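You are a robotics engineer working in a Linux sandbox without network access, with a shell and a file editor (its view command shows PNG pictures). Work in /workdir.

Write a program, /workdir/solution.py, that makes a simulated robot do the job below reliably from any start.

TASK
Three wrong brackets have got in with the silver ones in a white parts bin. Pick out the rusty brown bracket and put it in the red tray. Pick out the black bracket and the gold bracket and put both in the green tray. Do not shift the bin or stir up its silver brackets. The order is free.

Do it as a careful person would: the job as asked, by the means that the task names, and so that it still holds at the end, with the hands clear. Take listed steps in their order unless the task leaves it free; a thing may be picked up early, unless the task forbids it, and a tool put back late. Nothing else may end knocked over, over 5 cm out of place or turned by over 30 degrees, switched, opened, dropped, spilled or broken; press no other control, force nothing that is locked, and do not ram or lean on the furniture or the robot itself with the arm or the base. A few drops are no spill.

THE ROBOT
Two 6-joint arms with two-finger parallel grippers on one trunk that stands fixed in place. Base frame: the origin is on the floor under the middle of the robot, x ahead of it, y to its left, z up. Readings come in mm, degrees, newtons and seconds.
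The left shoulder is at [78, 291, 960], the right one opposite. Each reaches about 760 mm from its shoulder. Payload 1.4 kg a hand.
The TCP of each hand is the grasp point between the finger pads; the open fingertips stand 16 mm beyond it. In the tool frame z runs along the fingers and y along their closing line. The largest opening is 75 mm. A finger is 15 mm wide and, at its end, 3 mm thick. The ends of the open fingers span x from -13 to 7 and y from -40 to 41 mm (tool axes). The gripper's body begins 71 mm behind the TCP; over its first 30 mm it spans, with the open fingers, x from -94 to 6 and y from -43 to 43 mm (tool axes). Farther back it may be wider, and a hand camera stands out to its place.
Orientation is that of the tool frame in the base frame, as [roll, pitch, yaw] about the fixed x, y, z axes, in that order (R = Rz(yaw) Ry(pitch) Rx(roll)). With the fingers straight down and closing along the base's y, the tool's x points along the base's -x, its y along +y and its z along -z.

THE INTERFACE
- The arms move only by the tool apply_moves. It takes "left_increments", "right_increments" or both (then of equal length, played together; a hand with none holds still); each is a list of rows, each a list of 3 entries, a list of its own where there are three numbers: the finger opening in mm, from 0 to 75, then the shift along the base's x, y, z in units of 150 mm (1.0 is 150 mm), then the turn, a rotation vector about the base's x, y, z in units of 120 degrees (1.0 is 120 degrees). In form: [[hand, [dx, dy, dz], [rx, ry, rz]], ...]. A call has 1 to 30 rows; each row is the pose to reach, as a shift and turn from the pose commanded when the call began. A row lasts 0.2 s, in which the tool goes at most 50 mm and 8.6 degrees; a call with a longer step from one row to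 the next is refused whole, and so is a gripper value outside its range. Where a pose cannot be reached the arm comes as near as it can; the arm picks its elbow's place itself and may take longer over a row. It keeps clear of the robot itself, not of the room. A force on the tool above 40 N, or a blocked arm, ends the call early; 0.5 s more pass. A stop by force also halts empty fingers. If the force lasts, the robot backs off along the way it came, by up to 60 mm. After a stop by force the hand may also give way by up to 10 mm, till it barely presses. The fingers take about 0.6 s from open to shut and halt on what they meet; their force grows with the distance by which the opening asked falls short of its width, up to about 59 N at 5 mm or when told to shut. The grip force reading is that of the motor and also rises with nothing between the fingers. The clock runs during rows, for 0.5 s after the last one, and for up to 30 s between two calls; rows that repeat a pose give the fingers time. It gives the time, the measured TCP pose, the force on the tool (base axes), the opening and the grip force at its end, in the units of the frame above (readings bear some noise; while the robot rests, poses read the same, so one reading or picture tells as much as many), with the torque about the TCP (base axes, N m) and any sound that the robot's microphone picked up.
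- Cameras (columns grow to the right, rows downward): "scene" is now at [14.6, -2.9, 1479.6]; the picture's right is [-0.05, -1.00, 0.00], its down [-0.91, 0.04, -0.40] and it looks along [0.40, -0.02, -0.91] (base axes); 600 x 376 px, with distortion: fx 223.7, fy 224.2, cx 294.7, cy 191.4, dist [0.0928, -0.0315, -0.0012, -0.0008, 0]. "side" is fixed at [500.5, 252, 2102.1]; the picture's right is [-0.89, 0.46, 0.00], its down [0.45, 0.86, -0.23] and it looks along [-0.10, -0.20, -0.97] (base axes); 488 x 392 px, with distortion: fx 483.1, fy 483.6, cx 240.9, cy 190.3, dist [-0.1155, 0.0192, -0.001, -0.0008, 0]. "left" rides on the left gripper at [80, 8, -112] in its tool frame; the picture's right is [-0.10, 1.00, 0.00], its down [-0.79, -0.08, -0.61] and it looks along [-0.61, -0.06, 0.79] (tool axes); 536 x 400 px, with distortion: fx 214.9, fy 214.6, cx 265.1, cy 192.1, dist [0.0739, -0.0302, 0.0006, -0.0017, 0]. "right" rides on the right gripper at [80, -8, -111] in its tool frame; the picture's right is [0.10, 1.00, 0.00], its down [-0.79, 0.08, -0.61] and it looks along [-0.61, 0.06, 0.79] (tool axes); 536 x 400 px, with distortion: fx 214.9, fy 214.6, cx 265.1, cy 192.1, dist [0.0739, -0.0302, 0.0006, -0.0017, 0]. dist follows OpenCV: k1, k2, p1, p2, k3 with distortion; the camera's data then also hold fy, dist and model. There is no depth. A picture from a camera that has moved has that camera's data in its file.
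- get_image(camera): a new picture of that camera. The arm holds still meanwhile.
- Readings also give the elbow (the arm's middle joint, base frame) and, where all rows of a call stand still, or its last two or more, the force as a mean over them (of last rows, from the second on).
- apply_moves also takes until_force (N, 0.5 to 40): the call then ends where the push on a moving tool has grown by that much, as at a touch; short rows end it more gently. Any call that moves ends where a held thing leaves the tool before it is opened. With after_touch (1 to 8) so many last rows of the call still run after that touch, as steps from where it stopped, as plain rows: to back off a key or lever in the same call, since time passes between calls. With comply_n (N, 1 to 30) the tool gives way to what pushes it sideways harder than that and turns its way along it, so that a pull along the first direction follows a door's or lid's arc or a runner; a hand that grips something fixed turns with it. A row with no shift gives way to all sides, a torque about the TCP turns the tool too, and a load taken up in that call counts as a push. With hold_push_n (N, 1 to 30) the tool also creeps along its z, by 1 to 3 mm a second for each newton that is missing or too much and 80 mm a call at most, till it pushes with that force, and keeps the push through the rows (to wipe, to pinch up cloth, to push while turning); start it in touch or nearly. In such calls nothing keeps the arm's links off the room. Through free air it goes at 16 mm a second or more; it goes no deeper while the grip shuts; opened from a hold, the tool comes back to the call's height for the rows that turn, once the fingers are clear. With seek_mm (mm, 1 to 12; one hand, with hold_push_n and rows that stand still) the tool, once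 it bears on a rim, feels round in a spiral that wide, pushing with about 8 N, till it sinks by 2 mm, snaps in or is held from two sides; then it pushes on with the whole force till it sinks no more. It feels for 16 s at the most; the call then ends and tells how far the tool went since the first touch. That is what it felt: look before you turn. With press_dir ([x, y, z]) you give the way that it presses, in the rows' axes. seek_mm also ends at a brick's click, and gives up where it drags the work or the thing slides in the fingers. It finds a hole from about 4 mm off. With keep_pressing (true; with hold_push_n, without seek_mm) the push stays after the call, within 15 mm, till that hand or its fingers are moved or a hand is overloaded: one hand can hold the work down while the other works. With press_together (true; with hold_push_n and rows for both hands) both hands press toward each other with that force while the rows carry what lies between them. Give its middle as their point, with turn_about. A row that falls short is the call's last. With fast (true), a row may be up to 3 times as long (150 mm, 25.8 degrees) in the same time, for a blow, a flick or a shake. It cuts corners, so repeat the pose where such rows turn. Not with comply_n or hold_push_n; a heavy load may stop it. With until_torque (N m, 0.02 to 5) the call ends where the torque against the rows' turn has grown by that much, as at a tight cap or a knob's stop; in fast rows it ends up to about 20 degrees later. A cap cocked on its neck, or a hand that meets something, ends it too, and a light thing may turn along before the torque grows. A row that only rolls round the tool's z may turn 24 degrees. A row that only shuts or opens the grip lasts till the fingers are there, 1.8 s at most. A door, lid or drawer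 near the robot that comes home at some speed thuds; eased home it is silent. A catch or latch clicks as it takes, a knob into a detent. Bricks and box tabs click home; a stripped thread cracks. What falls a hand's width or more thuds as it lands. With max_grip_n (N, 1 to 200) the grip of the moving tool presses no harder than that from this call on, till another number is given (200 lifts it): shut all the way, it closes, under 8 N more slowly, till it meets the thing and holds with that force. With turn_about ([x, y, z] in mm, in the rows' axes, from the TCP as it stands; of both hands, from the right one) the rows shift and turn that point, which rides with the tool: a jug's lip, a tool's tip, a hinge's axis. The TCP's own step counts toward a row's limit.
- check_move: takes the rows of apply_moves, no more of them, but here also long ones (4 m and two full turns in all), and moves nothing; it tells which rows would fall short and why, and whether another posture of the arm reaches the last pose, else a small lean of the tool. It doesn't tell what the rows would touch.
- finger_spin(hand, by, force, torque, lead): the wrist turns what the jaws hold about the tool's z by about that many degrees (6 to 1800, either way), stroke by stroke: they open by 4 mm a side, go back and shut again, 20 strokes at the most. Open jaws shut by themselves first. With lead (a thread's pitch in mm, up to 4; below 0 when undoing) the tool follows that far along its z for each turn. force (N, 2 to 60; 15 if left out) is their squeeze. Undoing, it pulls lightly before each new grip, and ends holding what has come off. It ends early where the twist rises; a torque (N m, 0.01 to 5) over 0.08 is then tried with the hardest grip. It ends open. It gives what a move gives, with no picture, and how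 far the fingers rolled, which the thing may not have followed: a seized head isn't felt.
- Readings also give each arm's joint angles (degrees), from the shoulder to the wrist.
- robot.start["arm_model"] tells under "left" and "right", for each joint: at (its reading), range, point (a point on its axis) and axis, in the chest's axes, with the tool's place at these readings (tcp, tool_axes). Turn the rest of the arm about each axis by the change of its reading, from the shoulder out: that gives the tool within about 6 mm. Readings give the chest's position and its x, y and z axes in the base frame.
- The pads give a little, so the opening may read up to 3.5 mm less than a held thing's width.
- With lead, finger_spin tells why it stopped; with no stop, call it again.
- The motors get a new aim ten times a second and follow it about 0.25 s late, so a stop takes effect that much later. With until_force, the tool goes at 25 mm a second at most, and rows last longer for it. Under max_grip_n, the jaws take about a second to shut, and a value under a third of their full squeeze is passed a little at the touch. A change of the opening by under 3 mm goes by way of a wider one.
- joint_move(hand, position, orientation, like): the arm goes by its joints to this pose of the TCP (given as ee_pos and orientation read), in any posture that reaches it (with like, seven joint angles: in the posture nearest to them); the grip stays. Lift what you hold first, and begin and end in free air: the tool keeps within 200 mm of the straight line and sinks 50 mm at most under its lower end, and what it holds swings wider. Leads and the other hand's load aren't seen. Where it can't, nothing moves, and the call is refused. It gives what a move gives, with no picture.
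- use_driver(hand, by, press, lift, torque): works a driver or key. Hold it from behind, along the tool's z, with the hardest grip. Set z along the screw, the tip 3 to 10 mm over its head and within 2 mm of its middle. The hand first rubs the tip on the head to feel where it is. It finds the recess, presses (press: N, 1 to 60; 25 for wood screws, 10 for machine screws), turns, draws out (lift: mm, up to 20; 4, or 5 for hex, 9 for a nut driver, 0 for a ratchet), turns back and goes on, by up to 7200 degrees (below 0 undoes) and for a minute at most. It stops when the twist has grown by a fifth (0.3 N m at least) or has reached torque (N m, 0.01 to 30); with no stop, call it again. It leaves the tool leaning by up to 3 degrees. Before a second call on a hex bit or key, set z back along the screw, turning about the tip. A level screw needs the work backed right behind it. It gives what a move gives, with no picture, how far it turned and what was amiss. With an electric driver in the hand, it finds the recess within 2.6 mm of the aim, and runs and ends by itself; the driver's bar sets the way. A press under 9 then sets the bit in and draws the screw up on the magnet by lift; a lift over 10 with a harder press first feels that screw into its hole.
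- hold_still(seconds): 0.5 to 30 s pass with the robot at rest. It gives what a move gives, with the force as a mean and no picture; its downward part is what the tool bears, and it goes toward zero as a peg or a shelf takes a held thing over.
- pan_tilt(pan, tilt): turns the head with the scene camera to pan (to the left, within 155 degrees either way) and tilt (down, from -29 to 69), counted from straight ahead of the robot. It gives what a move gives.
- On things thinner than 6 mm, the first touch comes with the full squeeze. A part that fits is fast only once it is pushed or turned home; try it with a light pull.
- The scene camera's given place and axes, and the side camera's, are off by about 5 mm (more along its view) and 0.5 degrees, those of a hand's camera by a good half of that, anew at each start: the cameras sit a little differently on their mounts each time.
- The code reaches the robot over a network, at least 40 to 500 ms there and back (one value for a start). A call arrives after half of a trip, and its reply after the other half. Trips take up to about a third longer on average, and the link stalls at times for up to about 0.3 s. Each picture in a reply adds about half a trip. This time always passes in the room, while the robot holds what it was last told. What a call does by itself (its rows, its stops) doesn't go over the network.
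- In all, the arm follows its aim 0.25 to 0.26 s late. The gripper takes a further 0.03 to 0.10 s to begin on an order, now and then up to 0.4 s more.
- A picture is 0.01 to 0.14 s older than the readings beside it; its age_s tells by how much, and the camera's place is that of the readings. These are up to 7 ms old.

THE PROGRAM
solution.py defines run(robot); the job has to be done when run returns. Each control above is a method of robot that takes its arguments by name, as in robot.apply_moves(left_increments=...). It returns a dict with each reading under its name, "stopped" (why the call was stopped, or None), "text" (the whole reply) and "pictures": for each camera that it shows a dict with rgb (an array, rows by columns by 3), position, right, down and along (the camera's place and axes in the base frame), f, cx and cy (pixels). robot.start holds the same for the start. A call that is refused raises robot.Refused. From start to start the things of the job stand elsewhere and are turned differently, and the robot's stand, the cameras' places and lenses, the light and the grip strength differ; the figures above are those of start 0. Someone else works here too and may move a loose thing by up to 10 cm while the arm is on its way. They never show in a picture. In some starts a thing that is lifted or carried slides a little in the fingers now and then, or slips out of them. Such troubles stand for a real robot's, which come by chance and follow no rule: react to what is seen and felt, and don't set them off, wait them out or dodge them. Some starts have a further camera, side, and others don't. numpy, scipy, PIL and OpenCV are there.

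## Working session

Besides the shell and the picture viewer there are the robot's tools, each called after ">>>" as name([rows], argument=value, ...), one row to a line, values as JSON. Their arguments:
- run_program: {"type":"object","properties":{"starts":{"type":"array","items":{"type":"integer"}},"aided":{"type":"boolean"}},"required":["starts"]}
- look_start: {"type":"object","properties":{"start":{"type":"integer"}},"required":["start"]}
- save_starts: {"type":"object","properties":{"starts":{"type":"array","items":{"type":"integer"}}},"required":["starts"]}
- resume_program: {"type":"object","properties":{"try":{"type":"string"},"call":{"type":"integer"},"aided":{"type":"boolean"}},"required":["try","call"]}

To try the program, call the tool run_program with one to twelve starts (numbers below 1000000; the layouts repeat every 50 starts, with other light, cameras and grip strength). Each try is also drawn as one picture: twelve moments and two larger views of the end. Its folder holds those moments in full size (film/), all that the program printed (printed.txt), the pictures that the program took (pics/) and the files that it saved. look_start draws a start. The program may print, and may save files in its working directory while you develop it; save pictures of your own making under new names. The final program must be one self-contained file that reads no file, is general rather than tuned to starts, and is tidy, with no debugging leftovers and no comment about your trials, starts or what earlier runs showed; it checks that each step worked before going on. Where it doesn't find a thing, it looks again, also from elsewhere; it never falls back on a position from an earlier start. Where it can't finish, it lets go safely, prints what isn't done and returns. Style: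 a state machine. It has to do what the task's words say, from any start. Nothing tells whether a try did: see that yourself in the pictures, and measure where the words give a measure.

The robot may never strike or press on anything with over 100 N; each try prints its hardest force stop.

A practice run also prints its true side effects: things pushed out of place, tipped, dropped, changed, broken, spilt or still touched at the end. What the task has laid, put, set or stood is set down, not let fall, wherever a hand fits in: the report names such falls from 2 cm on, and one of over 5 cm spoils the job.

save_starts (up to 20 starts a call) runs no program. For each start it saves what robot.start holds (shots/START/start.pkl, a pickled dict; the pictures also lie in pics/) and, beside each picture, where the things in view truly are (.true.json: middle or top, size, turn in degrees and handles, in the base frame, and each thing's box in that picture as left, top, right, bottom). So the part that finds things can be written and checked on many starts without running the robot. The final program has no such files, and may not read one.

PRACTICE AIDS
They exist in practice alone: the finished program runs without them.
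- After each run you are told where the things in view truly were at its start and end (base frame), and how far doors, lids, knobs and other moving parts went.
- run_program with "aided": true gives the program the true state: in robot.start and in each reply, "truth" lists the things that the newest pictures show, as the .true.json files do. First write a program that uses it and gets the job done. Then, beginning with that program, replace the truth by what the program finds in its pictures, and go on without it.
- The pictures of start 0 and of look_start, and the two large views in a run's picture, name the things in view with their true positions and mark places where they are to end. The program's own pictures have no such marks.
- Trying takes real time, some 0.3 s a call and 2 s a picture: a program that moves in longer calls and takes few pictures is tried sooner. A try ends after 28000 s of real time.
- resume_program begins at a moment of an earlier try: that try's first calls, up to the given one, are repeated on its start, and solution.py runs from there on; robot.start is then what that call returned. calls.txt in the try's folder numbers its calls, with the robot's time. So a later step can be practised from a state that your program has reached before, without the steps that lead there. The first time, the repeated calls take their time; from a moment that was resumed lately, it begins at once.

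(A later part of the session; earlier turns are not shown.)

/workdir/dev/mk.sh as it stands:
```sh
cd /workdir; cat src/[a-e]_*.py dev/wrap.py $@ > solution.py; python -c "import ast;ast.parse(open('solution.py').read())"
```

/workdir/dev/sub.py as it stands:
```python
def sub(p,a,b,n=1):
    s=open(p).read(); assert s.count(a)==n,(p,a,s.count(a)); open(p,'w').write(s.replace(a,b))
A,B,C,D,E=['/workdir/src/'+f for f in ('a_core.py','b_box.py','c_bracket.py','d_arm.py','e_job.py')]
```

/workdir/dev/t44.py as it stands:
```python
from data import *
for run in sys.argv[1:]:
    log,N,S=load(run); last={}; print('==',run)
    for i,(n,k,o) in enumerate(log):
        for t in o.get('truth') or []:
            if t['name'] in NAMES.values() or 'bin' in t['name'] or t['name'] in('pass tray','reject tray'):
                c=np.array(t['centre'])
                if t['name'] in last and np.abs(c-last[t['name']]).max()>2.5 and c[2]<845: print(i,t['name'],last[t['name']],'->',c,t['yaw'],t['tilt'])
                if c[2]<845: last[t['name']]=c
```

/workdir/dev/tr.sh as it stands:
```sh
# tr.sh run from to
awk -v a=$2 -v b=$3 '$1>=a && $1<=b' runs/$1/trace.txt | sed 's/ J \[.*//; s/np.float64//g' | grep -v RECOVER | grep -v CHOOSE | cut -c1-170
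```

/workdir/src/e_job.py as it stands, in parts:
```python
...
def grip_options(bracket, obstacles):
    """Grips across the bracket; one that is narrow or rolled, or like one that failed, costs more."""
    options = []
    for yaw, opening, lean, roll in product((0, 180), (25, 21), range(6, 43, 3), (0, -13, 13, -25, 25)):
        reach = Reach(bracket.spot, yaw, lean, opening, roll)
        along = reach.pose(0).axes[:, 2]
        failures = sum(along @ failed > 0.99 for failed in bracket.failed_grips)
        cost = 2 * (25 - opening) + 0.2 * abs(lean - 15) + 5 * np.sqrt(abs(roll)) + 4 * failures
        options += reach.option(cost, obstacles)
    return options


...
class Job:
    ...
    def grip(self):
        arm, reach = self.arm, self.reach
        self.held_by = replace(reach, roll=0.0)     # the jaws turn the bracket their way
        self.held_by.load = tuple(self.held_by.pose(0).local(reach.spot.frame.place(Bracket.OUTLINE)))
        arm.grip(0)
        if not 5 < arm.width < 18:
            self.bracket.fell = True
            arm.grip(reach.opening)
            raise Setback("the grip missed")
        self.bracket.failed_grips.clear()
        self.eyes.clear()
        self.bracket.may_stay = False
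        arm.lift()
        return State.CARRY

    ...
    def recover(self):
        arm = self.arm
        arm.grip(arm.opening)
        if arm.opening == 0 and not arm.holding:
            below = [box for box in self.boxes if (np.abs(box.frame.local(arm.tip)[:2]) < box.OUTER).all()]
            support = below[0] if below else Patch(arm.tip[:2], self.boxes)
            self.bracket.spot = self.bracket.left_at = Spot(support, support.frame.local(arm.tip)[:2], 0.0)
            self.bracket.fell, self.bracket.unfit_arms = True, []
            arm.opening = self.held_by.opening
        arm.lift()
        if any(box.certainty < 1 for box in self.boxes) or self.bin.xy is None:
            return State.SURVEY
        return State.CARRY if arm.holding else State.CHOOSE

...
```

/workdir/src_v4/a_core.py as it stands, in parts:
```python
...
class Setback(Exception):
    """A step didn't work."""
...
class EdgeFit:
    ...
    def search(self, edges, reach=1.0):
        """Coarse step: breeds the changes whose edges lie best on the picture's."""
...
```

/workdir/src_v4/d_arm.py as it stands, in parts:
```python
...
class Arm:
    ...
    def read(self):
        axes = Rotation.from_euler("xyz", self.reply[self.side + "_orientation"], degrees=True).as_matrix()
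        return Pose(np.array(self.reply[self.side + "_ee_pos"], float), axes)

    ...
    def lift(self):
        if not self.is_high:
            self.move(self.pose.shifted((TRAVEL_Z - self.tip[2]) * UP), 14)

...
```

```bash
cd /workdir; export PYTHONPATH=$PYTHONPATH:dev; sh dev/tr.sh 023_start12 59 106 | grep -v "tray" | cut -c1-170; python dev/t44.py 023_start12 023_start4 023_start6;  sh dev/tr.sh 023_start6 28 70 | grep -v "tray" | cut -c1-170
```

```text
 59 LOOK_OUT gold left w 0.0
 60    look 135 cost [11.2] [382.0, 140.6, 888.0] lean 15.0
 62 INSPECT gold left w 75.1
 63    locate bin True [0.97] box [444.5, 64.2] -4.2 m0.38 tip [-67.7, 70.3, 70.8] lvl [-0.4, 0.0] 2.8
 63    sight gold bench False 0.85 (True, [5.1, -5.9], 177.4, (0, 24)) 
 63 APPROACH gold left w 75.1
 64    plan 101 cost [27.5] bench [5.1, -5.9] 177.4 yaw 180 lean 15 open 25 roll -25
 66    locate bin True [0.91] box [444.6, 68.4] -3.8 m0.38 tip [-11.8, 82.7, 68.4] lvl [-0.4, 1.9] 2.4
 66    sight gold bench True 0.88 (True, [3.3, -2.1], -2.5, (0, 0)) 
 66 DESCEND gold left w 25.4
 68    locate bin True [0.98] box [443.9, 68.4] -3.8 m0.38 tip [-10.9, 87.6, -6.6] lvl [-0.5, 2.0] 2.1
 68    sight gold bench True 0.97 (False, [2.8, -1.9], 355.8, (0, 0)) 
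 70    locate bin True [0.93] box [443.5, 66.5] -4.0 m0.38 tip [-12.2, 87.6, -28.2] lvl [-0.5, 2.0] 2.0
 70    sight gold bench True 0.96 (False, [2.3, -3.4], 354.9, (0, 0)) 
 72    locate bin True [0.93] box [443.2, 66.1] -4.1 m0.38 tip [-12.0, 87.7, -33.5] lvl [-0.5, 1.9] 2.3
 74    locate bin True [0.95] box [443.1, 66.1] -4.2 m0.38 tip [-12.0, 87.7, -33.5] lvl [-0.5, 2.0] 2.4
 76    locate bin True [0.96] box [443.3, 66.1] -4.0 m0.38 tip [-12.0, 87.7, -33.5] lvl [-0.5, 2.0] 2.4
 76 GRIP gold left w 25.3
 78 SETBACK the grip missed
 80 LOOK_OUT gold left w 24.9
 81    look 135 cost [13.0] [378.2, 171.2, 968.0] lean 15.0
 82 INSPECT gold left w 75.1
 83    locate bin True [0.66, 1.0, 1.0] box [442.9, 45.1] -3.7 m0.38 tip [-72.4, 121.0, 149.8] lvl [-0.9, 0.8] 2.0
 83    sight gold bench False 0.7 (False, [7.7, -34.6], 167.2, (0, 24)) 
 83 LOOK_OUT gold left w 75.1
 84    look 135 cost [4.0] [427.3, 122.0, 888.0] lean 15.0
 85 INSPECT gold left w 75.1
 86    locate bin True [0.93] box [446.7, 49.0] -3.9 m0.38 tip [-24.3, 71.5, 68.0] lvl [-0.4, 0.6] 1.5
 86    sight gold bench False 0.88 (True, [10.9, -30.4], -3.9, (0, 0)) 
 86 APPROACH gold left w 75.1
 87    plan 62 cost [44.9] bench [10.9, -30.4] -3.9 yaw 0 lean 6 open 25 roll -25
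 89    locate bin True [0.99] box [445.6, 51.9] -3.2 m0.38 tip [-5.0, 75.3, 69.1] lvl [0.1, 1.9] 1.2
 89    sight gold bench True 0.86 (True, [9.0, -27.6], -2.3, (0, 0)) 
 89 DESCEND gold left w 25.4
 91    locate bin True [0.97] box [444.6, 50.3] -3.4 m0.38 tip [-5.8, 76.9, 18.7] lvl [-0.1, 2.3] 3.6
 91    sight gold bench True 0.9 (False, [8.4, -29.0], -3.2, (0, 0)) 
 91 SETBACK the hand didn't get down to its goal
 93 LOOK_OUT gold left w 25.3
 94    look 135 cost [11.0] [313.2, 195.8, 888.0] lean 35.0
 95 INSPECT gold left w 75.1
 96    locate bin True [1.0] box [445.2, 41.1] -3.1 m0.38 tip [-138.1, 146.2, 68.6] lvl [-2.1, 1.0] 2.1
 96    sight gold bench False 0.7 (False, [8.6, -37.2], 165.3, (0, 24)) 
 96 LOOK_OUT gold left w 75.1
 97    look 135 cost [4.6] [450.6, 99.1, 888.0] lean 15.0
 98 INSPECT gold left w 75.1
 99    locate bin True [0.98] box [448.8, 49.9] -3.8 m0.38 tip [-2.2, 49.3, 70.2] lvl [-0.1, 1.2] 1.1
 99    sight gold bench False 0.89 (True, [12.7, -29.3], -3.2, (0, 0)) 
 99 APPROACH gold left w 75.1
100    plan 60 cost [44.5] bench [12.7, -29.3] -3.2 yaw 0 lean 6 open 25 roll -25
102    locate bin True [0.97] box [445.8, 51.8] -3.2 m0.38 tip [-2.2, 75.9, 68.2] lvl [0.1, 2.1] 1.3
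102    sight gold bench True 0.87 (True, [8.9, -27.3], -2.3, (0, 0)) 
102 DESCEND gold left w 25.0
104    locate bin True [0.97] box [444.5, 50.0] -3.5 m0.38 tip [-3.7, 76.5, 19.2] lvl [-0.2, 2.2] 3.5
104    sight gold bench True 0.92 (False, [8.1, -28.8], -3.6, (0, 0)) 
104 SETBACK the hand didn't get down to its goal
106 LOOK_OUT gold left w 25.0
== 023_start12
30 rusty bracket [426.  97. 825.] -> [ 493. -129.  825.] 22.0 0
32 rusty bracket [ 493. -129.  825.] -> [ 492. -128.  801.] 22.0 0
34 rusty bracket [ 492. -128.  801.] -> [ 493. -125.  791.] 22.0 0
35 rusty bracket [ 493. -125.  791.] -> [ 493. -125.  788.] 22.0 0
58 yellow zinc bracket [426.  43. 825.] -> [441. 156. 784.] 0.0 0
77 yellow zinc bracket [441. 156. 784.] -> [447. 146. 784.] 14.0 0
78 black bracket [426.  70. 824.] -> [427.  58. 824.] 1.0 0
78 yellow zinc bracket [447. 146. 784.] -> [447. 130. 784.] 0.0 0
78 white parts bin [450.  70. 813.] -> [451.  53. 813.] -89.0 0
152 yellow zinc bracket [447. 130. 784.] -> [448. 123. 784.] -2.0 2
217 black bracket [427.  56. 825.] -> [419. 289. 822.] 18.0 7
219 black bracket [419. 289. 822.] -> [420. 288. 803.] 18.0 7
221 black bracket [420. 288. 803.] -> [420. 286. 790.] 18.0 7
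222 black bracket [420. 286. 790.] -> [423. 287. 789.] 18.0 24
== 023_start4
23 rusty bracket [426.  47. 825.] -> [424. -59. 784.] -2.0 0
48 rusty bracket [424. -59. 784.] -> [428. -49. 785.] 0.0 24
48 white parts bin [450.  20. 813.] -> [450.  23. 813.] -90.0 0
49 black bracket [426.  22. 824.] -> [427.  32. 824.] -3.0 0
49 yellow zinc bracket [426.  -5. 824.] -> [425.   5. 824.] -3.0 0
49 rusty bracket [428. -49. 785.] -> [425. -38. 785.] -2.0 24
49 white parts bin [450.  23. 813.] -> [451.  33. 813.] -93.0 0
64 black bracket [427.  32. 824.] -> [429.  37. 824.] -3.0 0
64 yellow zinc bracket [425.   5. 824.] -> [428.  10. 824.] -3.0 0
64 white parts bin [451.  33. 813.] -> [453.  38. 813.] -93.0 0
90 rusty bracket [425. -38. 785.] -> [428. -32. 784.] 0.0 23
205 yellow zinc bracket [428.  11. 825.] -> [359. 194. 827.] -19.0 5
207 yellow zinc bracket [359. 194. 827.] -> [358. 194. 803.] -19.0 4
209 yellow zinc bracket [358. 194. 803.] -> [357. 194. 791.] -19.0 4
210 yellow zinc bracket [357. 194. 791.] -> [358. 194. 788.] -19.0 0
233 black bracket [429.  37. 825.] -> [398. 216. 822.] -39.0 4
235 black bracket [398. 216. 822.] -> [397. 217. 800.] -38.0 3
237 black bracket [397. 217. 800.] -> [397. 214. 789.] -39.0 4
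== 023_start6
27 yellow zinc bracket [426.  -7. 824.] -> [426.  -4. 824.] 5.0 0
27 rusty bracket [426.  47. 825.] -> [442. -18. 825.] 3.0 5
45 yellow zinc bracket [427.  -3. 825.] -> [424.  -4. 825.] 3.0 24
49 yellow zinc bracket [424.  -4. 825.] -> [425.  -1. 825.] 13.0 24
50 rusty bracket [444. -19. 824.] -> [445. -14. 824.] 1.0 0
52 rusty bracket [445. -14. 824.] -> [444. -17. 824.] 2.0 0
65 rusty bracket [444. -17. 824.] -> [446. -14. 825.] -1.0 7
70 rusty bracket [446. -14. 825.] -> [ 436. -141.  821.] 24.0 5
72 rusty bracket [ 436. -141.  821.] -> [ 436. -139.  797.] 24.0 6
74 rusty bracket [ 436. -139.  797.] -> [ 437. -139.  789.] 24.0 6
98 black bracket [428.  19. 825.] -> [428.  16. 827.] 13.0 36
99 black bracket [428.  16. 827.] -> [426.  18. 824.] 8.0 0
103 yellow zinc bracket [424.  -1. 825.] -> [471. 289. 816.] -2.0 22
105 yellow zinc bracket [471. 289. 816.] -> [471. 286. 798.] -2.0 21
107 yellow zinc bracket [471. 286. 798.] -> [470. 286. 788.] -2.0 22
131 black bracket [427.  16. 824.] -> [462. 330. 823.] 19.0 1
133 black bracket [462. 330. 823.] -> [464. 329. 801.] 19.0 1
135 black bracket [464. 329. 801.] -> [463. 329. 791.] 19.0 1
136 black bracket [463. 329. 791.] -> [463. 329. 788.] 19.0 0
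 28 LOOK_OUT rusty right w 0.1
 29    look 135 cost [0.6] [436.2, 8.6, 888.0] lean 15.0
 31 INSPECT rusty right w 74.9
 32    locate bin True [0.95] box [448.2, 26.9] 0.9 m0.37 tip [-12.3, -17.8, 69.6] lvl [-0.0, 2.4] -1.0
 32    sight rusty bin False 0.93 (False, [-9.4, -38.9], 0.2, (0, 0)) 
 32 LOOK_OUT rusty right w 74.9
 33    look 132 cost [0.6] [418.3, -6.6, 888.0] lean 15.0
 34 INSPECT rusty right w 74.9
 35    locate bin True [1.0] box [449.2, 25.6] 0.8 m0.37 tip [-33.0, -32.3, 67.6] lvl [0.1, 1.8] -1.0
 35    sight rusty bin False 0.92 (True, [-8.4, -38.5], -177.6, (0, 24)) 
 35 APPROACH rusty right w 74.9
 36    plan 40 cost [65.4] bin [-8.4, -38.5] -177.6 yaw 180 lean 30 open 21 roll -25
 38    locate bin True [1.0] box [448.2, 25.6] 0.7 m0.37 tip [-9.1, -38.3, 68.2] lvl [0.2, 1.5] -2.7
 38    sight rusty bin True 0.9 (True, [-8.1, -38.9], 181.0, (0, 24)) 
 38 DESCEND rusty right w 21.0
 40    locate bin True [0.93] box [449.2, 24.5] 0.6 m0.37 tip [-10.4, -37.4, 33.4] lvl [0.2, 1.5] -2.6
 40    sight rusty bin True 0.85 (False, [-7.8, -39.2], -180.5, (0, 24)) 
 42    locate bin True [0.92] box [450.1, 23.6] 0.7 m0.37 tip [-10.6, -38.4, 14.5] lvl [0.1, 1.5] -2.7
 42    sight rusty bin True 0.89 (False, [-10.5, -39.1], -181.7, (0, 24)) 
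 44    locate bin True [0.85, 0.85] box [450.1, 23.6] 0.7 m0.37 tip [-5.7, -36.0, 7.3] lvl [-0.0, 1.6] -2.5
 46    locate bin True [0.8, 0.78] box [449.9, 23.7] 0.7 m0.37 tip [-6.3, -36.5, 5.3] lvl [0.0, 1.5] -2.7
 48    locate bin True [0.84, 0.83] box [449.6, 24.1] 0.8 m0.37 tip [-6.5, -36.6, 5.5] lvl [0.0, 1.5] -2.6
 48 GRIP rusty right w 21.0
 50 SETBACK the grip missed
 52 LOOK_OUT rusty right w 21.0
 53    look 135 cost [1.6] [405.6, -1.9, 928.0] lean 15.0
 54 INSPECT rusty right w 75.3
 55    locate bin True [1.0] box [450.9, 24.8] 0.5 m0.37 tip [-46.0, -25.7, 112.0] lvl [0.1, 1.8] -0.3
 55    sight rusty bin False 0.92 (True, [-6.0, -36.5], 2.9, (0, 0)) 
 55 APPROACH rusty right w 75.3
 56    plan 78 cost [57.8] bin [-6.0, -36.5] 2.9 yaw 0 lean 24 open 21 roll -13
 58    locate bin True [1.0] box [449.1, 25.3] 0.6 m0.37 tip [-6.3, -37.6, 68.2] lvl [0.3, 1.6] -1.5
 58    sight rusty bin True 0.98 (True, [-5.6, -36.5], 181.3, (0, 24)) 
 58 DESCEND rusty right w 20.8
 60    locate bin True [1.0] box [448.6, 25.4] 0.7 m0.37 tip [-6.5, -37.1, 33.2] lvl [0.2, 1.7] -1.9
 60    sight rusty bin True 0.98 (True, [-6.0, -36.5], 179.8, (0, 24)) 
 62    locate bin True [0.94] box [448.6, 25.6] 0.6 m0.37 tip [-8.0, -36.2, 11.9] lvl [0.3, 1.6] -2.1
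 62    sight rusty bin True 0.98 (False, [-5.3, -36.5], 179.3, (0, 24)) 
 64    locate bin True [0.92] box [448.9, 25.2] 0.7 m0.37 tip [-6.9, -35.3, 2.8] lvl [0.2, 1.6] -2.1
 64 GRIP rusty right w 20.8
 66 CARRY rusty right w 13.4
 69 LOWER rusty right w 13.4
```

```bash
cd /workdir; cat > dev/t47.py <<'EOF'
import sys,glob,re
for d in sorted(sum([glob.glob('runs/%s_*'%a) for a in sys.argv[1:]],[])):
    plan=None
    try: L=open(d+'/trace.txt').read().split('\n')
    except: continue
    for i,l in enumerate(L):
        if '   plan' in l and 'roll' in l: plan=l
        if ' GRIP ' in l and plan and not plan.rstrip().endswith(('roll 0','roll 0.0')):
            tip=[x for x in L[:i] if 'locate' in x and 'True' in x][-1]
            print(d[5:],plan.strip()[:120],'|',re.search(r'tip \[.*?\]',tip).group(0),'|',L[i+1].strip()[:40])
EOF
python dev/t47.py 018 019 020 021 023
```

```text
020_start2 69    plan 173 cost [19.2] bench [3.1, 5.1] -10.4 yaw 0 lean 15 open 25 roll -14 | tip [-25.8, -27.0, 2.1] | 82 SETBACK the grip missed
021_start14 117    plan 178 cost [39.8] bench [4.6, -6.3] 3.5 yaw 0 lean 30 open 25 roll -13 | tip [83.2, 96.9, -35.7] | 135 CARRY black left w 13.6
021_start3 93    plan 118 cost [24.6] bench [2.4, 9.3] -160.4 yaw 180 lean 6 open 25 roll -13 | tip [-20.3, 90.8, -36.8] | 103 CARRY black left w 13.2
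021_start4 58    plan 92 cost [31.9] bench [1.2, -2.2] -177.4 yaw 180 lean 15 open 25 roll 25 | tip [-30.3, -81.5, -34.3] | 68 SETBACK the grip missed
023_start12 64    plan 101 cost [27.5] bench [5.1, -5.9] 177.4 yaw 180 lean 15 open 25 roll -25 | tip [-12.0, 87.7, -33.5] | 78 SETBACK the grip missed
023_start12 139    plan 59 cost [43.8] bench [9.4, -27.9] 176.6 yaw 180 lean 6 open 25 roll -25 | tip [-5.5, 78.2, -33.9] | 153 SETBACK the grip missed
023_start4 35    plan 67 cost [40.9] bench [2.6, -0.9] -5.2 yaw 0 lean 15 open 25 roll 25 | tip [-26.4, -78.8, -33.8] | 49 SETBACK the grip missed
023_start4 77    plan 64 cost [44.6] bench [4.3, 19.8] 173.6 yaw 180 lean 6 open 25 roll 25 | tip [-24.7, -78.5, -34.0] | 91 SETBACK the grip missed
023_start6 36    plan 40 cost [65.4] bin [-8.4, -38.5] -177.6 yaw 180 lean 30 open 21 roll -25 | tip [-6.5, -36.6, 5.5] | 50 SETBACK the grip missed
023_start6 56    plan 78 cost [57.8] bin [-6.0, -36.5] 2.9 yaw 0 lean 24 open 21 roll -13 | tip [-6.9, -35.3, 2.8] | 66 CARRY rusty right w 13.4
```

```bash
cd /workdir; export PYTHONPATH=$PYTHONPATH:dev; sh dev/tr.sh 023_start11 24 200 | grep -v "locate" | cut -c1-150 | head -120; python dev/t44.py 023_start11
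```

```text
 24 LOOK_OUT rusty right w 0.1
 25    look 135 cost [0.8] [426.8, 12.0, 888.0] lean 15.0
 27 INSPECT rusty right w 75.0
 28    sight rusty bin False 0.86 (True, [41.8, 1.9], -1.7, (0, 0)) 
 28 APPROACH rusty right w 75.0
 29    plan 2 cost [37.7] bin [41.8, 1.9] -1.7 yaw 0 lean 42 open 25 roll 0
 31    sight rusty bin True 0.77 (True, [37.7, -3.6], 177.8, (0, 0)) 
 32    plan 109 cost [23.4] bin [37.7, -3.6] -2.2 yaw 0 lean 42 open 25 roll 0
 34    sight rusty bin True 0.72 (True, [38.2, -3.1], -180.4, (0, 0)) 
 34 DESCEND rusty right w 25.8
 36    sight rusty bin True 0.61 (True, [38.2, -3.1], -0.4, (0, 0)) KEPT
 38    sight rusty bin True 0.59 (True, [38.2, -3.1], -0.4, (0, 0)) KEPT
 40    sight rusty bin True 0.58 (True, [38.2, -3.1], -0.4, (0, 0)) KEPT
 46 GRIP rusty right w 25.8
 48 CARRY rusty right w 17.0
 49    plan 315 cost [4.5] red tray [0.0, 6.0] 98.1 yaw 0 lean 42 open 25 roll 0.0
 51 LOWER rusty right w 17.0
 56 RELEASE rusty right w 16.9
 58 INSPECT rusty right w 25.8
 59    sight rusty red tray False 0.1 None 
 59 LOOK_OUT rusty right w 25.8
 60    look 119 cost [13.3] [503.0, -131.6, 888.0] lean 15.0
 61 INSPECT rusty right w 75.0
 62    sight rusty red tray False 0.0 None 
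 62 LOOK_OUT rusty right w 75.0
 62    plan NONE 9
 63    look 135 cost [6.3] [487.3, -123.4, 888.0] lean 15.0
 64 INSPECT rusty right w 75.0
 65    sight rusty red tray False 0.0 None 
 65 LOOK_OUT rusty right w 75.0
 65    plan NONE 9
 66    look 135 cost [0.8] [426.7, 8.9, 888.0] lean 15.0
 67 INSPECT rusty right w 75.0
 68    sight rusty bin False 0.56 (True, [33.3, 2.7], -155.4, (0, 0)) 
 68 APPROACH rusty right w 75.0
 69    plan 141 cost [25.3] bin [33.3, 2.7] -155.4 yaw 180 lean 42 open 25 roll 0
 71    sight rusty bin True 0.56 (True, [34.2, 6.7], -126.2, (0, 0)) 
 72    plan 59 cost [43.0] bin [34.2, 6.7] -126.2 yaw 180 lean 42 open 21 roll 0
 74    sight rusty bin True 0.6 (True, [25.9, 9.8], -90.8, (0, 0)) 
 75    plan 208 cost [24.3] bin [25.9, 9.8] -90.8 yaw 180 lean 33 open 25 roll 0
 77    sight rusty bin True 0.83 (True, [18.5, 7.5], -22.0, (0, 24)) 
 78    plan 248 cost [4.2] bin [18.5, 7.5] -22.0 yaw 0 lean 33 open 25 roll 0
 80    sight rusty bin True 0.53 (True, [28.4, -6.5], 156.0, (0, 0)) 
 80 SETBACK the hand didn't get over its goal
 81 LOOK_OUT rusty right w 25.4
 82    look 135 cost [8.3] [463.5, -137.7, 928.0] lean 15.0
 83 INSPECT rusty right w 75.0
 84    sight rusty red tray False 0.0 None 
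 84 LOOK_OUT rusty right w 75.0
 84    plan NONE 9
 85    look 135 cost [8.7] [486.0, -136.5, 888.0] lean 15.0
 86 INSPECT rusty right w 75.0
 87    sight rusty red tray False 0.0 None 
 87 LOOK_OUT rusty right w 75.0
 87    plan NONE 9
 88    look 135 cost [0.6] [422.6, 23.0, 888.0] lean 15.0
 89 INSPECT rusty right w 75.0
 90    sight rusty bin False 0.59 (True, [26.5, -2.9], 181.7, (0, 0)) 
 90 APPROACH rusty right w 75.0
 91    plan 244 cost [5.5] bin [26.5, -2.9] 181.7 yaw 180 lean 27 open 25 roll 0
 93    sight rusty bin True 0.62 (True, [34.4, -3.7], -182.7, (0, 0)) 
 94    plan 175 cost [12.4] bin [34.4, -3.7] 177.3 yaw 180 lean 42 open 25 roll 0
 96    sight rusty bin True 0.56 (True, [29.7, -3.3], -182.1, (0, 0)) 
 96 DESCEND rusty right w 25.0
 98    sight rusty bin True 0.79 (True, [43.0, -3.0], 182.4, (0, 0)) 
 98 SETBACK it had moved
100 LOOK_OUT rusty right w 25.0
101    look 135 cost [10.5] [460.6, -118.2, 968.0] lean 25.0
102 INSPECT rusty right w 74.9
103    sight rusty red tray False 0.0 None 
103 LOOK_OUT rusty right w 74.9
104    look 108 cost [23.7] [424.2, -180.1, 928.0] lean 15.0
105 INSPECT rusty right w 74.9
106    sight rusty red tray False 0.0 None 
106 LOOK_OUT rusty right w 74.9
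106    plan NONE 9
107    look 135 cost [12.4] [421.0, -152.1, 888.0] lean 25.0
108 INSPECT rusty right w 74.9
109    sight rusty red tray False 0.0 None 
109 LOOK_OUT rusty right w 74.9
110    look 78 cost [23.2] [419.4, -150.0, 968.0] lean 15.0
111 INSPECT rusty right w 74.9
112    sight rusty red tray False 0.0 None 
112 LOOK_OUT rusty right w 74.9
112    plan NONE 9
113    look 135 cost [8.3] [379.6, -27.4, 928.0] lean 25.0
114 INSPECT rusty right w 74.9
115    sight rusty bin False 0.52 None 
115 LOOK_OUT rusty right w 74.9
116    look 96 cost [4.3] [391.7, 21.9, 928.0] lean 15.0
117 INSPECT rusty right w 74.9
118    sight rusty bin False 0.53 None 
118 LOOK_OUT rusty right w 74.9
119    look 135 cost [13.4] [487.1, -125.5, 888.0] lean 35.0
120 INSPECT rusty right w 74.9
121    sight rusty red tray False 0.0 None 
121 LOOK_OUT rusty right w 74.9
122    look 78 cost [23.8] [464.8, -142.5, 968.0] lean 15.0
123 INSPECT rusty right w 74.9
124    sight rusty red tray False 0.0 None 
124 LOOK_OUT rusty right w 74.9
124    plan NONE 9
125    look 135 cost [10.6] [383.0, -169.0, 928.0] lean 25.0
126 INSPECT rusty right w 74.9
127    sight rusty bench False 0.0 None 
127 LOOK_OUT rusty right w 74.9
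128    look 125 cost [16.4] [512.9, -97.7, 888.0] lean 15.0
129 INSPECT rusty right w 74.9
130    sight rusty bench False 0.0 None 
130 LOOK_OUT rusty right w 74.9
131    look 135 cost [3.6] [377.5, -271.4, 888.0] lean 35.0
132 INSPECT rusty right w 74.9
133    sight rusty bench False 0.0 None 
133 LOOK_OUT rusty right w 74.9
134    look 134 cost [20.5] [360.7, -81.8, 968.0] lean 25.0
135 INSPECT rusty right w 74.9
136    sight rusty bench False 0.0 None 
136 LOOK_OUT rusty right w 74.9
137    look 106 cost [23.8] [457.9, -48.3, 968.0] lean 25.0
138 INSPECT rusty right w 74.9
== 023_start11
23 rusty bracket [426.  47. 824.] -> [483.  17. 836.] -1.0 6
41 rusty bracket [483.  17. 836.] -> [483.  20. 837.] 3.0 12
48 rusty bracket [483.  20. 838.] -> [471.  16. 835.] -1.0 47
56 reject tray [ 495. -135.  794.] -> [ 499. -134.  794.] -76.0 0
245 yellow zinc bracket [426.  -8. 825.] -> [461. 310. 824.] -2.0 5
247 yellow zinc bracket [461. 310. 824.] -> [461. 308. 803.] -1.0 5
249 yellow zinc bracket [461. 308. 803.] -> [460. 309. 792.] -1.0 5
250 yellow zinc bracket [460. 309. 792.] -> [460. 310. 788.] -1.0 0
270 black bracket [426.  21. 825.] -> [482. 269. 825.] 16.0 2
272 black bracket [482. 269. 825.] -> [482. 269. 803.] 16.0 2
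274 black bracket [482. 269. 803.] -> [481. 270. 791.] 16.0 2
275 black bracket [481. 270. 791.] -> [481. 270. 788.] 16.0 0
```

```bash
cd /workdir; export PYTHONPATH=$PYTHONPATH:dev; cat > /tmp/e2.py <<'EOF'
from sub import *
sub(E, "(0, -13, 13, -25, 25)", "(0, -12, 12, -17, 17)")
sub(E, """        if not 5 < arm.width < 18:
            self.bracket.fell = True
            arm.grip(reach.opening)
            raise Setback("the grip missed")
""", """        if arm.width > 16:      # more than one bracket
            arm.grip(reach.opening)
        if not arm.holding:
            self.bracket.fell = True
            raise Setback("the grip missed")
""")
sub(E, """        arm.grip(arm.opening)
        if arm.opening == 0 and not arm.holding:""", """        arm.grip(arm.opening)
        arm.lift()
        if arm.opening == 0 and not arm.holding:""")
sub(E, """            arm.opening = self.held_by.opening
        arm.lift()
""", """            arm.opening = self.held_by.opening
""")
EOF
python /tmp/e2.py
python dev/mkhook.py 4:drop,rusty,carry,bin,-20,-84,108,0 6:slip,rusty,carry,0.5 12:drop,gold,carry,bin,-20,86,108,0 18:drop,black,carry,bin,-10,80,108,0 19:drop,rusty,carry,bin,-24,-66,108,-10 21:drop,gold,carry,bin,-24,64,108,10 22:slip,black,carry,0.35 24:slip,gold,carry,0.45 && sh dev/mk.sh dev/hook.py
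```

```text
(no output)
```

>>> run_program(starts=[4,6,12,18,19,21,22,24], aided=true)

```text
start 4: the program ran to its end; ended at 231 s after 125 calls; force stops 0; side effects: none; picture: runs/024_start4/film.png
truly, at the start (base frame, mm): black bracket middle [426.0, 20.0, 824.0], turned 0.0 degrees; pass tray middle [379.0, 201.0, 794.0], turned -144.0 degrees; yellow zinc bracket middle [426.0, -7.0, 824.0], turned 0.0 degrees; rusty bracket middle [426.0, 47.0, 824.0], turned 0.0 degrees; reject tray middle [479.0, -135.0, 794.0], turned -130.0 degrees; steel bracket middle [474.0, 57.0, 824.0], turned -179.0 degrees; steel bracket middle [474.0, -19.0, 826.0], turned -13.0 degrees; steel bracket middle [478.0, 41.0, 824.0], turned 177.0 degrees; steel bracket middle [473.0, -2.0, 829.0], turned 153.0 degrees; steel bracket middle [472.0, 1.0, 829.0], turned 153.0 degrees; steel bracket middle [477.0, -18.0, 824.0], turned -11.0 degrees; steel bracket middle [467.0, 12.0, 824.0], turned 117.0 degrees; white parts bin middle [450.0, 20.0, 813.0], turned -90.0 degrees; steel bracket middle [475.0, 12.0, 827.0], turned 165.0 degrees; steel bracket middle [485.0, 26.0, 826.0], turned -93.0 degrees; steel bracket middle [492.0, 3.0, 831.0], turned 85.0 degrees
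truly, at the end (base frame, mm): black bracket middle [396.0, 215.0, 788.0], turned -40.0 degrees; pass tray middle [379.0, 201.0, 794.0], turned -144.0 degrees; yellow zinc bracket middle [358.0, 195.0, 788.0], turned -17.0 degrees; rusty bracket middle [481.0, -136.0, 788.0], turned 46.0 degrees; reject tray middle [479.0, -135.0, 794.0], turned -130.0 degrees
scenario [['drop', 'rusty', 'carry', 'bin', '-20', '-84', '108', '0']]
SETBACK 24 carry rusty the right arm stopped short (the held thing left the tool)
calls 126 cpu 35 done [True, True, True]

start 6: the program ran to its end; ended at 203 s after 120 calls; force stops 0; side effects: near bracket was pushed out of place; near bracket was pushed out of place; picture: runs/024_start6/film.png
truly, at the start (base frame, mm): black bracket middle [426.0, 20.0, 824.0], turned 0.0 degrees; pass tray middle [470.0, 308.0, 794.0], turned 102.0 degrees; yellow zinc bracket middle [426.0, -7.0, 824.0], turned 0.0 degrees; rusty bracket middle [426.0, 47.0, 824.0], turned 0.0 degrees; reject tray middle [437.0, -139.0, 794.0], turned -73.0 degrees; steel bracket middle [474.0, -19.0, 826.0], turned -13.0 degrees; steel bracket middle [472.0, 1.0, 829.0], turned 153.0 degrees; steel bracket middle [473.0, -2.0, 829.0], turned 153.0 degrees; steel bracket middle [467.0, 12.0, 824.0], turned 117.0 degrees; white parts bin middle [450.0, 20.0, 813.0], turned -90.0 degrees; steel bracket middle [475.0, 12.0, 827.0], turned 165.0 degrees; steel bracket middle [474.0, 57.0, 824.0], turned -179.0 degrees; steel bracket middle [492.0, 3.0, 831.0], turned 85.0 degrees; steel bracket middle [478.0, 41.0, 824.0], turned 177.0 degrees; steel bracket middle [485.0, 26.0, 826.0], turned -93.0 degrees; steel bracket middle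 [621.0, 274.0, 784.0], turned -26.0 degrees
truly, at the end (base frame, mm): black bracket middle [466.0, 331.0, 789.0], turned -159.0 degrees; pass tray middle [470.0, 308.0, 794.0], turned 102.0 degrees; yellow zinc bracket middle [480.0, 288.0, 789.0], turned 175.0 degrees; rusty bracket middle [428.0, -149.0, 791.0], turned 23.0 degrees; reject tray middle [439.0, -138.0, 794.0], turned -73.0 degrees; steel bracket middle [448.0, -128.0, 791.0], turned -156.0 degrees
scenario [['slip', 'rusty', 'carry', '0.5']]
SETBACK 26 carry rusty the right arm stopped short (the held thing left the tool)
calls 120 cpu 28 done [True, True, True]

start 12: the program ran to its end; ended at 209 s after 126 calls; force stops 0; side effects: none; picture: runs/024_start12/film.png
truly, at the start (base frame, mm): black bracket middle [426.0, 70.0, 824.0], turned 0.0 degrees; pass tray middle [423.0, 289.0, 794.0], turned 112.0 degrees; yellow zinc bracket middle [426.0, 43.0, 824.0], turned 0.0 degrees; rusty bracket middle [426.0, 97.0, 824.0], turned 0.0 degrees; reject tray middle [493.0, -125.0, 794.0], turned 21.0 degrees; steel bracket middle [474.0, 107.0, 824.0], turned -179.0 degrees; steel bracket middle [478.0, 91.0, 824.0], turned 177.0 degrees; white parts bin middle [450.0, 70.0, 813.0], turned -90.0 degrees; steel bracket middle [467.0, 62.0, 824.0], turned 117.0 degrees; steel bracket middle [475.0, 62.0, 827.0], turned 165.0 degrees; steel bracket middle [485.0, 76.0, 826.0], turned -93.0 degrees; steel bracket middle [473.0, 48.0, 829.0], turned 153.0 degrees; steel bracket middle [474.0, 31.0, 826.0], turned -13.0 degrees; steel bracket middle [492.0, 53.0, 831.0], turned 85.0 degrees; steel bracket middle [621.0, 324.0, 784.0], turned -26.0 degrees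; steel bracket middle [675.0, 250.0, 784.0], turned -85.0 degrees
truly, at the end (base frame, mm): black bracket middle [406.0, 306.0, 788.0], turned 3.0 degrees; pass tray middle [423.0, 289.0, 794.0], turned 112.0 degrees; yellow zinc bracket middle [432.0, 267.0, 789.0], turned 5.0 degrees; rusty bracket middle [494.0, -125.0, 788.0], turned 21.0 degrees; reject tray middle [493.0, -125.0, 794.0], turned 21.0 degrees
scenario [['drop', 'gold', 'carry', 'bin', '-20', '86', '108', '0']]
SETBACK 61 carry gold the left arm stopped short (the held thing left the tool)
calls 127 cpu 34 done [True, True, True]

start 18: the program ran to its end; ended at 292 s after 139 calls; force stops 0; side effects: none; picture: runs/024_start18/film.png
truly, at the start (base frame, mm): black bracket middle [476.0, -30.0, 824.0], turned 0.0 degrees; pass tray middle [434.0, 174.0, 794.0], turned -1.0 degrees; yellow zinc bracket middle [476.0, -57.0, 824.0], turned 0.0 degrees; rusty bracket middle [476.0, -3.0, 824.0], turned 0.0 degrees; reject tray middle [446.0, -211.0, 794.0], turned 124.0 degrees; steel bracket middle [524.0, -69.0, 826.0], turned -13.0 degrees; steel bracket middle [523.0, -52.0, 829.0], turned 153.0 degrees; steel bracket middle [527.0, -68.0, 824.0], turned -11.0 degrees; steel bracket middle [522.0, -49.0, 829.0], turned 153.0 degrees; steel bracket middle [517.0, -38.0, 824.0], turned 117.0 degrees; white parts bin middle [500.0, -30.0, 813.0], turned -90.0 degrees; steel bracket middle [525.0, -38.0, 827.0], turned 165.0 degrees; steel bracket middle [542.0, -47.0, 831.0], turned 85.0 degrees; steel bracket middle [535.0, -24.0, 826.0], turned -93.0 degrees; steel bracket middle [528.0, -9.0, 824.0], turned 177.0 degrees; steel bracket middle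 [524.0, 7.0, 824.0], turned -179.0 degrees
truly, at the end (base frame, mm): black bracket middle [411.0, 182.0, 789.0], turned -21.0 degrees; pass tray middle [434.0, 174.0, 794.0], turned -1.0 degrees; yellow zinc bracket middle [452.0, 169.0, 788.0], turned -21.0 degrees; rusty bracket middle [445.0, -211.0, 788.0], turned 33.0 degrees; reject tray middle [446.0, -211.0, 794.0], turned 124.0 degrees
scenario [['drop', 'black', 'carry', 'bin', '-10', '80', '108', '0']]
SETBACK 85 carry black the left arm stopped short (the held thing left the tool)
SETBACK 98 descend black the hand didn't get down to its goal
calls 140 cpu 40 done [True, True, True]

start 19: the program ran to its end; ended at 207 s after 124 calls; force stops 0; side effects: none; picture: runs/024_start19/film.png
truly, at the start (base frame, mm): black bracket middle [426.0, 20.0, 824.0], turned 0.0 degrees; pass tray middle [481.0, 247.0, 794.0], turned 6.0 degrees; yellow zinc bracket middle [426.0, -7.0, 824.0], turned 0.0 degrees; rusty bracket middle [426.0, 47.0, 824.0], turned 0.0 degrees; reject tray middle [498.0, -259.0, 794.0], turned 173.0 degrees; steel bracket middle [474.0, 57.0, 824.0], turned -179.0 degrees; steel bracket middle [474.0, -19.0, 826.0], turned -13.0 degrees; steel bracket middle [478.0, 41.0, 824.0], turned 177.0 degrees; steel bracket middle [473.0, -2.0, 829.0], turned 153.0 degrees; white parts bin middle [450.0, 20.0, 813.0], turned -90.0 degrees; steel bracket middle [467.0, 12.0, 824.0], turned 117.0 degrees; steel bracket middle [475.0, 12.0, 827.0], turned 165.0 degrees; steel bracket middle [485.0, 26.0, 826.0], turned -93.0 degrees; steel bracket middle [492.0, 3.0, 831.0], turned 85.0 degrees; steel bracket middle [621.0, 274.0, 784.0], turned -26.0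 degrees; steel bracket middle [675.0, 200.0, 784.0], turned -85.0 degrees
truly, at the end (base frame, mm): black bracket middle [503.0, 249.0, 789.0], turned -7.0 degrees; pass tray middle [481.0, 247.0, 794.0], turned 6.0 degrees; yellow zinc bracket middle [458.0, 246.0, 788.0], turned -7.0 degrees; rusty bracket middle [495.0, -263.0, 788.0], turned -178.0 degrees; reject tray middle [498.0, -259.0, 794.0], turned 173.0 degrees
truly, parts that move: lamp button slides from 0 (shut) to 2 (open) mm: -0 at the start, -0 to -0 on the way, -0 at the end
scenario [['drop', 'rusty', 'carry', 'bin', '-24', '-66', '108', '-10']]
SETBACK 24 carry rusty the right arm stopped short (the held thing left the tool)
calls 125 cpu 31 done [True, True, True]

start 21: the program ran to its end; ended at 323 s after 174 calls; force stops 0; side effects: none; picture: runs/024_start21/film.png
truly, at the start (base frame, mm): black bracket middle [426.0, 20.0, 824.0], turned 0.0 degrees; pass tray middle [359.0, 172.0, 794.0], turned -30.0 degrees; yellow zinc bracket middle [426.0, -7.0, 824.0], turned 0.0 degrees; rusty bracket middle [426.0, 47.0, 824.0], turned 0.0 degrees; reject tray middle [432.0, -196.0, 794.0], turned -37.0 degrees; steel bracket middle [474.0, 57.0, 824.0], turned -179.0 degrees; steel bracket middle [474.0, -19.0, 826.0], turned -13.0 degrees; steel bracket middle [478.0, 41.0, 824.0], turned 177.0 degrees; steel bracket middle [473.0, -2.0, 829.0], turned 153.0 degrees; steel bracket middle [472.0, 1.0, 829.0], turned 153.0 degrees; white parts bin middle [450.0, 20.0, 813.0], turned -90.0 degrees; steel bracket middle [467.0, 12.0, 824.0], turned 117.0 degrees; steel bracket middle [475.0, 12.0, 827.0], turned 165.0 degrees; steel bracket middle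 [485.0, 26.0, 826.0], turned -93.0 degrees; steel bracket middle [492.0, 3.0, 831.0], turned 85.0 degrees; steel bracket middle [621.0, 274.0, 784.0], turned -26.0 degrees
truly, at the end (base frame, mm): black bracket middle [340.0, 184.0, 788.0], turned -24.0 degrees; pass tray middle [359.0, 172.0, 794.0], turned -30.0 degrees; yellow zinc bracket middle [428.0, 80.0, 850.0], turned 9.0 degrees; rusty bracket middle [430.0, -197.0, 788.0], turned 57.0 degrees; reject tray middle [432.0, -196.0, 794.0], turned -37.0 degrees
scenario [['drop', 'gold', 'carry', 'bin', '-24', '64', '108', '10']]
SETBACK 50 carry gold the left arm stopped short (the held thing left the tool)
SETBACK 130 look_out gold the left arm didn't find it
SETBACK 139 approach gold the right arm can't grip it
Not done: the gold bracket is not known to be in the green tray. the right arm can't grip it
calls 175 cpu 52 done [True, False, True]

start 22: the program ran to its end; ended at 220 s after 122 calls; force stops 0; side effects: none; picture: runs/024_start22/film.png
truly, at the start (base frame, mm): black bracket middle [376.0, 20.0, 824.0], turned 0.0 degrees; pass tray middle [411.0, 211.0, 794.0], turned 41.0 degrees; yellow zinc bracket middle [376.0, -7.0, 824.0], turned 0.0 degrees; rusty bracket middle [376.0, 47.0, 824.0], turned 0.0 degrees; reject tray middle [473.0, -183.0, 794.0], turned -26.0 degrees; steel bracket middle [424.0, 57.0, 824.0], turned -179.0 degrees; steel bracket middle [428.0, 41.0, 824.0], turned 177.0 degrees; steel bracket middle [424.0, -19.0, 826.0], turned -13.0 degrees; steel bracket middle [427.0, -18.0, 824.0], turned -11.0 degrees; steel bracket middle [423.0, -2.0, 829.0], turned 153.0 degrees; steel bracket middle [422.0, 1.0, 829.0], turned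 153.0 degrees; steel bracket middle [417.0, 12.0, 824.0], turned 117.0 degrees; steel bracket middle [435.0, 26.0, 826.0], turned -93.0 degrees; steel bracket middle [425.0, 12.0, 827.0], turned 165.0 degrees; white parts bin middle [400.0, 20.0, 813.0], turned -90.0 degrees; steel bracket middle [442.0, 3.0, 831.0], turned 85.0 degrees
truly, at the end (base frame, mm): black bracket middle [429.0, 225.0, 788.0], turned 145.0 degrees; pass tray middle [411.0, 211.0, 794.0], turned 41.0 degrees; yellow zinc bracket middle [388.0, 204.0, 788.0], turned -9.0 degrees; rusty bracket middle [473.0, -183.0, 789.0], turned 16.0 degrees; reject tray middle [473.0, -183.0, 794.0], turned -26.0 degrees; pocket tray middle [582.0, 480.0, 784.0], turned -90.0 degrees; steel bracket middle [571.0, 340.0, 783.0], turned 8.0 degrees; sample button middle [553.0, 655.0, 821.0], slid to -0.0 (shut 0.0, open 2.0); steel bracket middle [571.0, 274.0, 784.0], turned -26.0 degrees; lamp plug middle [564.0, -694.0, 832.0], turned 180.0 degrees; tare button middle [553.0, 705.0, 821.0], slid to -0.0 (shut 0.0, open 2.0)
truly, parts that move: sample button slides from 0 (shut) to 2 (open) mm: -0 at the start, -0 to -0 on the way, -0 at the end; tare button slides from 0 (shut) to 2 (open) mm: -0 at the start, -0 to -0 on the way, -0 at the end; lamp button slides from 0 (shut) to 2 (open) mm: -0 at the start, -0 to -0 on the way, -0 at the end
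scenario [['slip', 'black', 'carry', '0.35']]
SETBACK 81 carry black the left arm stopped short (the held thing left the tool)
calls 122 cpu 32 done [True, True, True]

start 24: the program ran to its end; ended at 200 s after 120 calls; force stops 0; side effects: none; picture: runs/024_start24/film.png
truly, at the start (base frame, mm): black bracket middle [426.0, 20.0, 824.0], turned 0.0 degrees; pass tray middle [342.0, 258.0, 794.0], turned -173.0 degrees; yellow zinc bracket middle [426.0, -7.0, 824.0], turned 0.0 degrees; rusty bracket middle [426.0, 47.0, 824.0], turned 0.0 degrees; reject tray middle [566.0, -203.0, 794.0], turned -7.0 degrees; steel bracket middle [474.0, 57.0, 824.0], turned -179.0 degrees; steel bracket middle [474.0, -19.0, 826.0], turned -13.0 degrees; steel bracket middle [473.0, -2.0, 829.0], turned 153.0 degrees; steel bracket middle [472.0, 1.0, 829.0], turned 153.0 degrees; steel bracket middle [478.0, 41.0, 824.0], turned 177.0 degrees; steel bracket middle [477.0, -18.0, 824.0], turned -11.0 degrees; steel bracket middle [467.0, 12.0, 824.0], turned 117.0 degrees; white parts bin middle [450.0, 20.0, 813.0], turned -90.0 degrees; steel bracket middle [475.0, 12.0, 827.0], turned 165.0 degrees; steel bracket middle [485.0, 26.0, 826.0], turned -93.0 degrees; steel bracket middle [492.0, 3.0, 831.0], turned 85.0 degrees
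truly, at the end (base frame, mm): black bracket middle [319.0, 262.0, 788.0], turned -8.0 degrees; pass tray middle [342.0, 258.0, 794.0], turned -174.0 degrees; yellow zinc bracket middle [361.0, 255.0, 788.0], turned -10.0 degrees; rusty bracket middle [569.0, -202.0, 789.0], turned -8.0 degrees; reject tray middle [566.0, -203.0, 794.0], turned -7.0 degrees
truly, parts that move: lamp button slides from 0 (shut) to 2 (open) mm: -0 at the start, -0 to -0 on the way, -0 at the end
scenario [['slip', 'gold', 'carry', '0.45']]
SETBACK 49 carry gold the left arm stopped short (the held thing left the tool)
calls 120 cpu 34 done [True, True, True]
```

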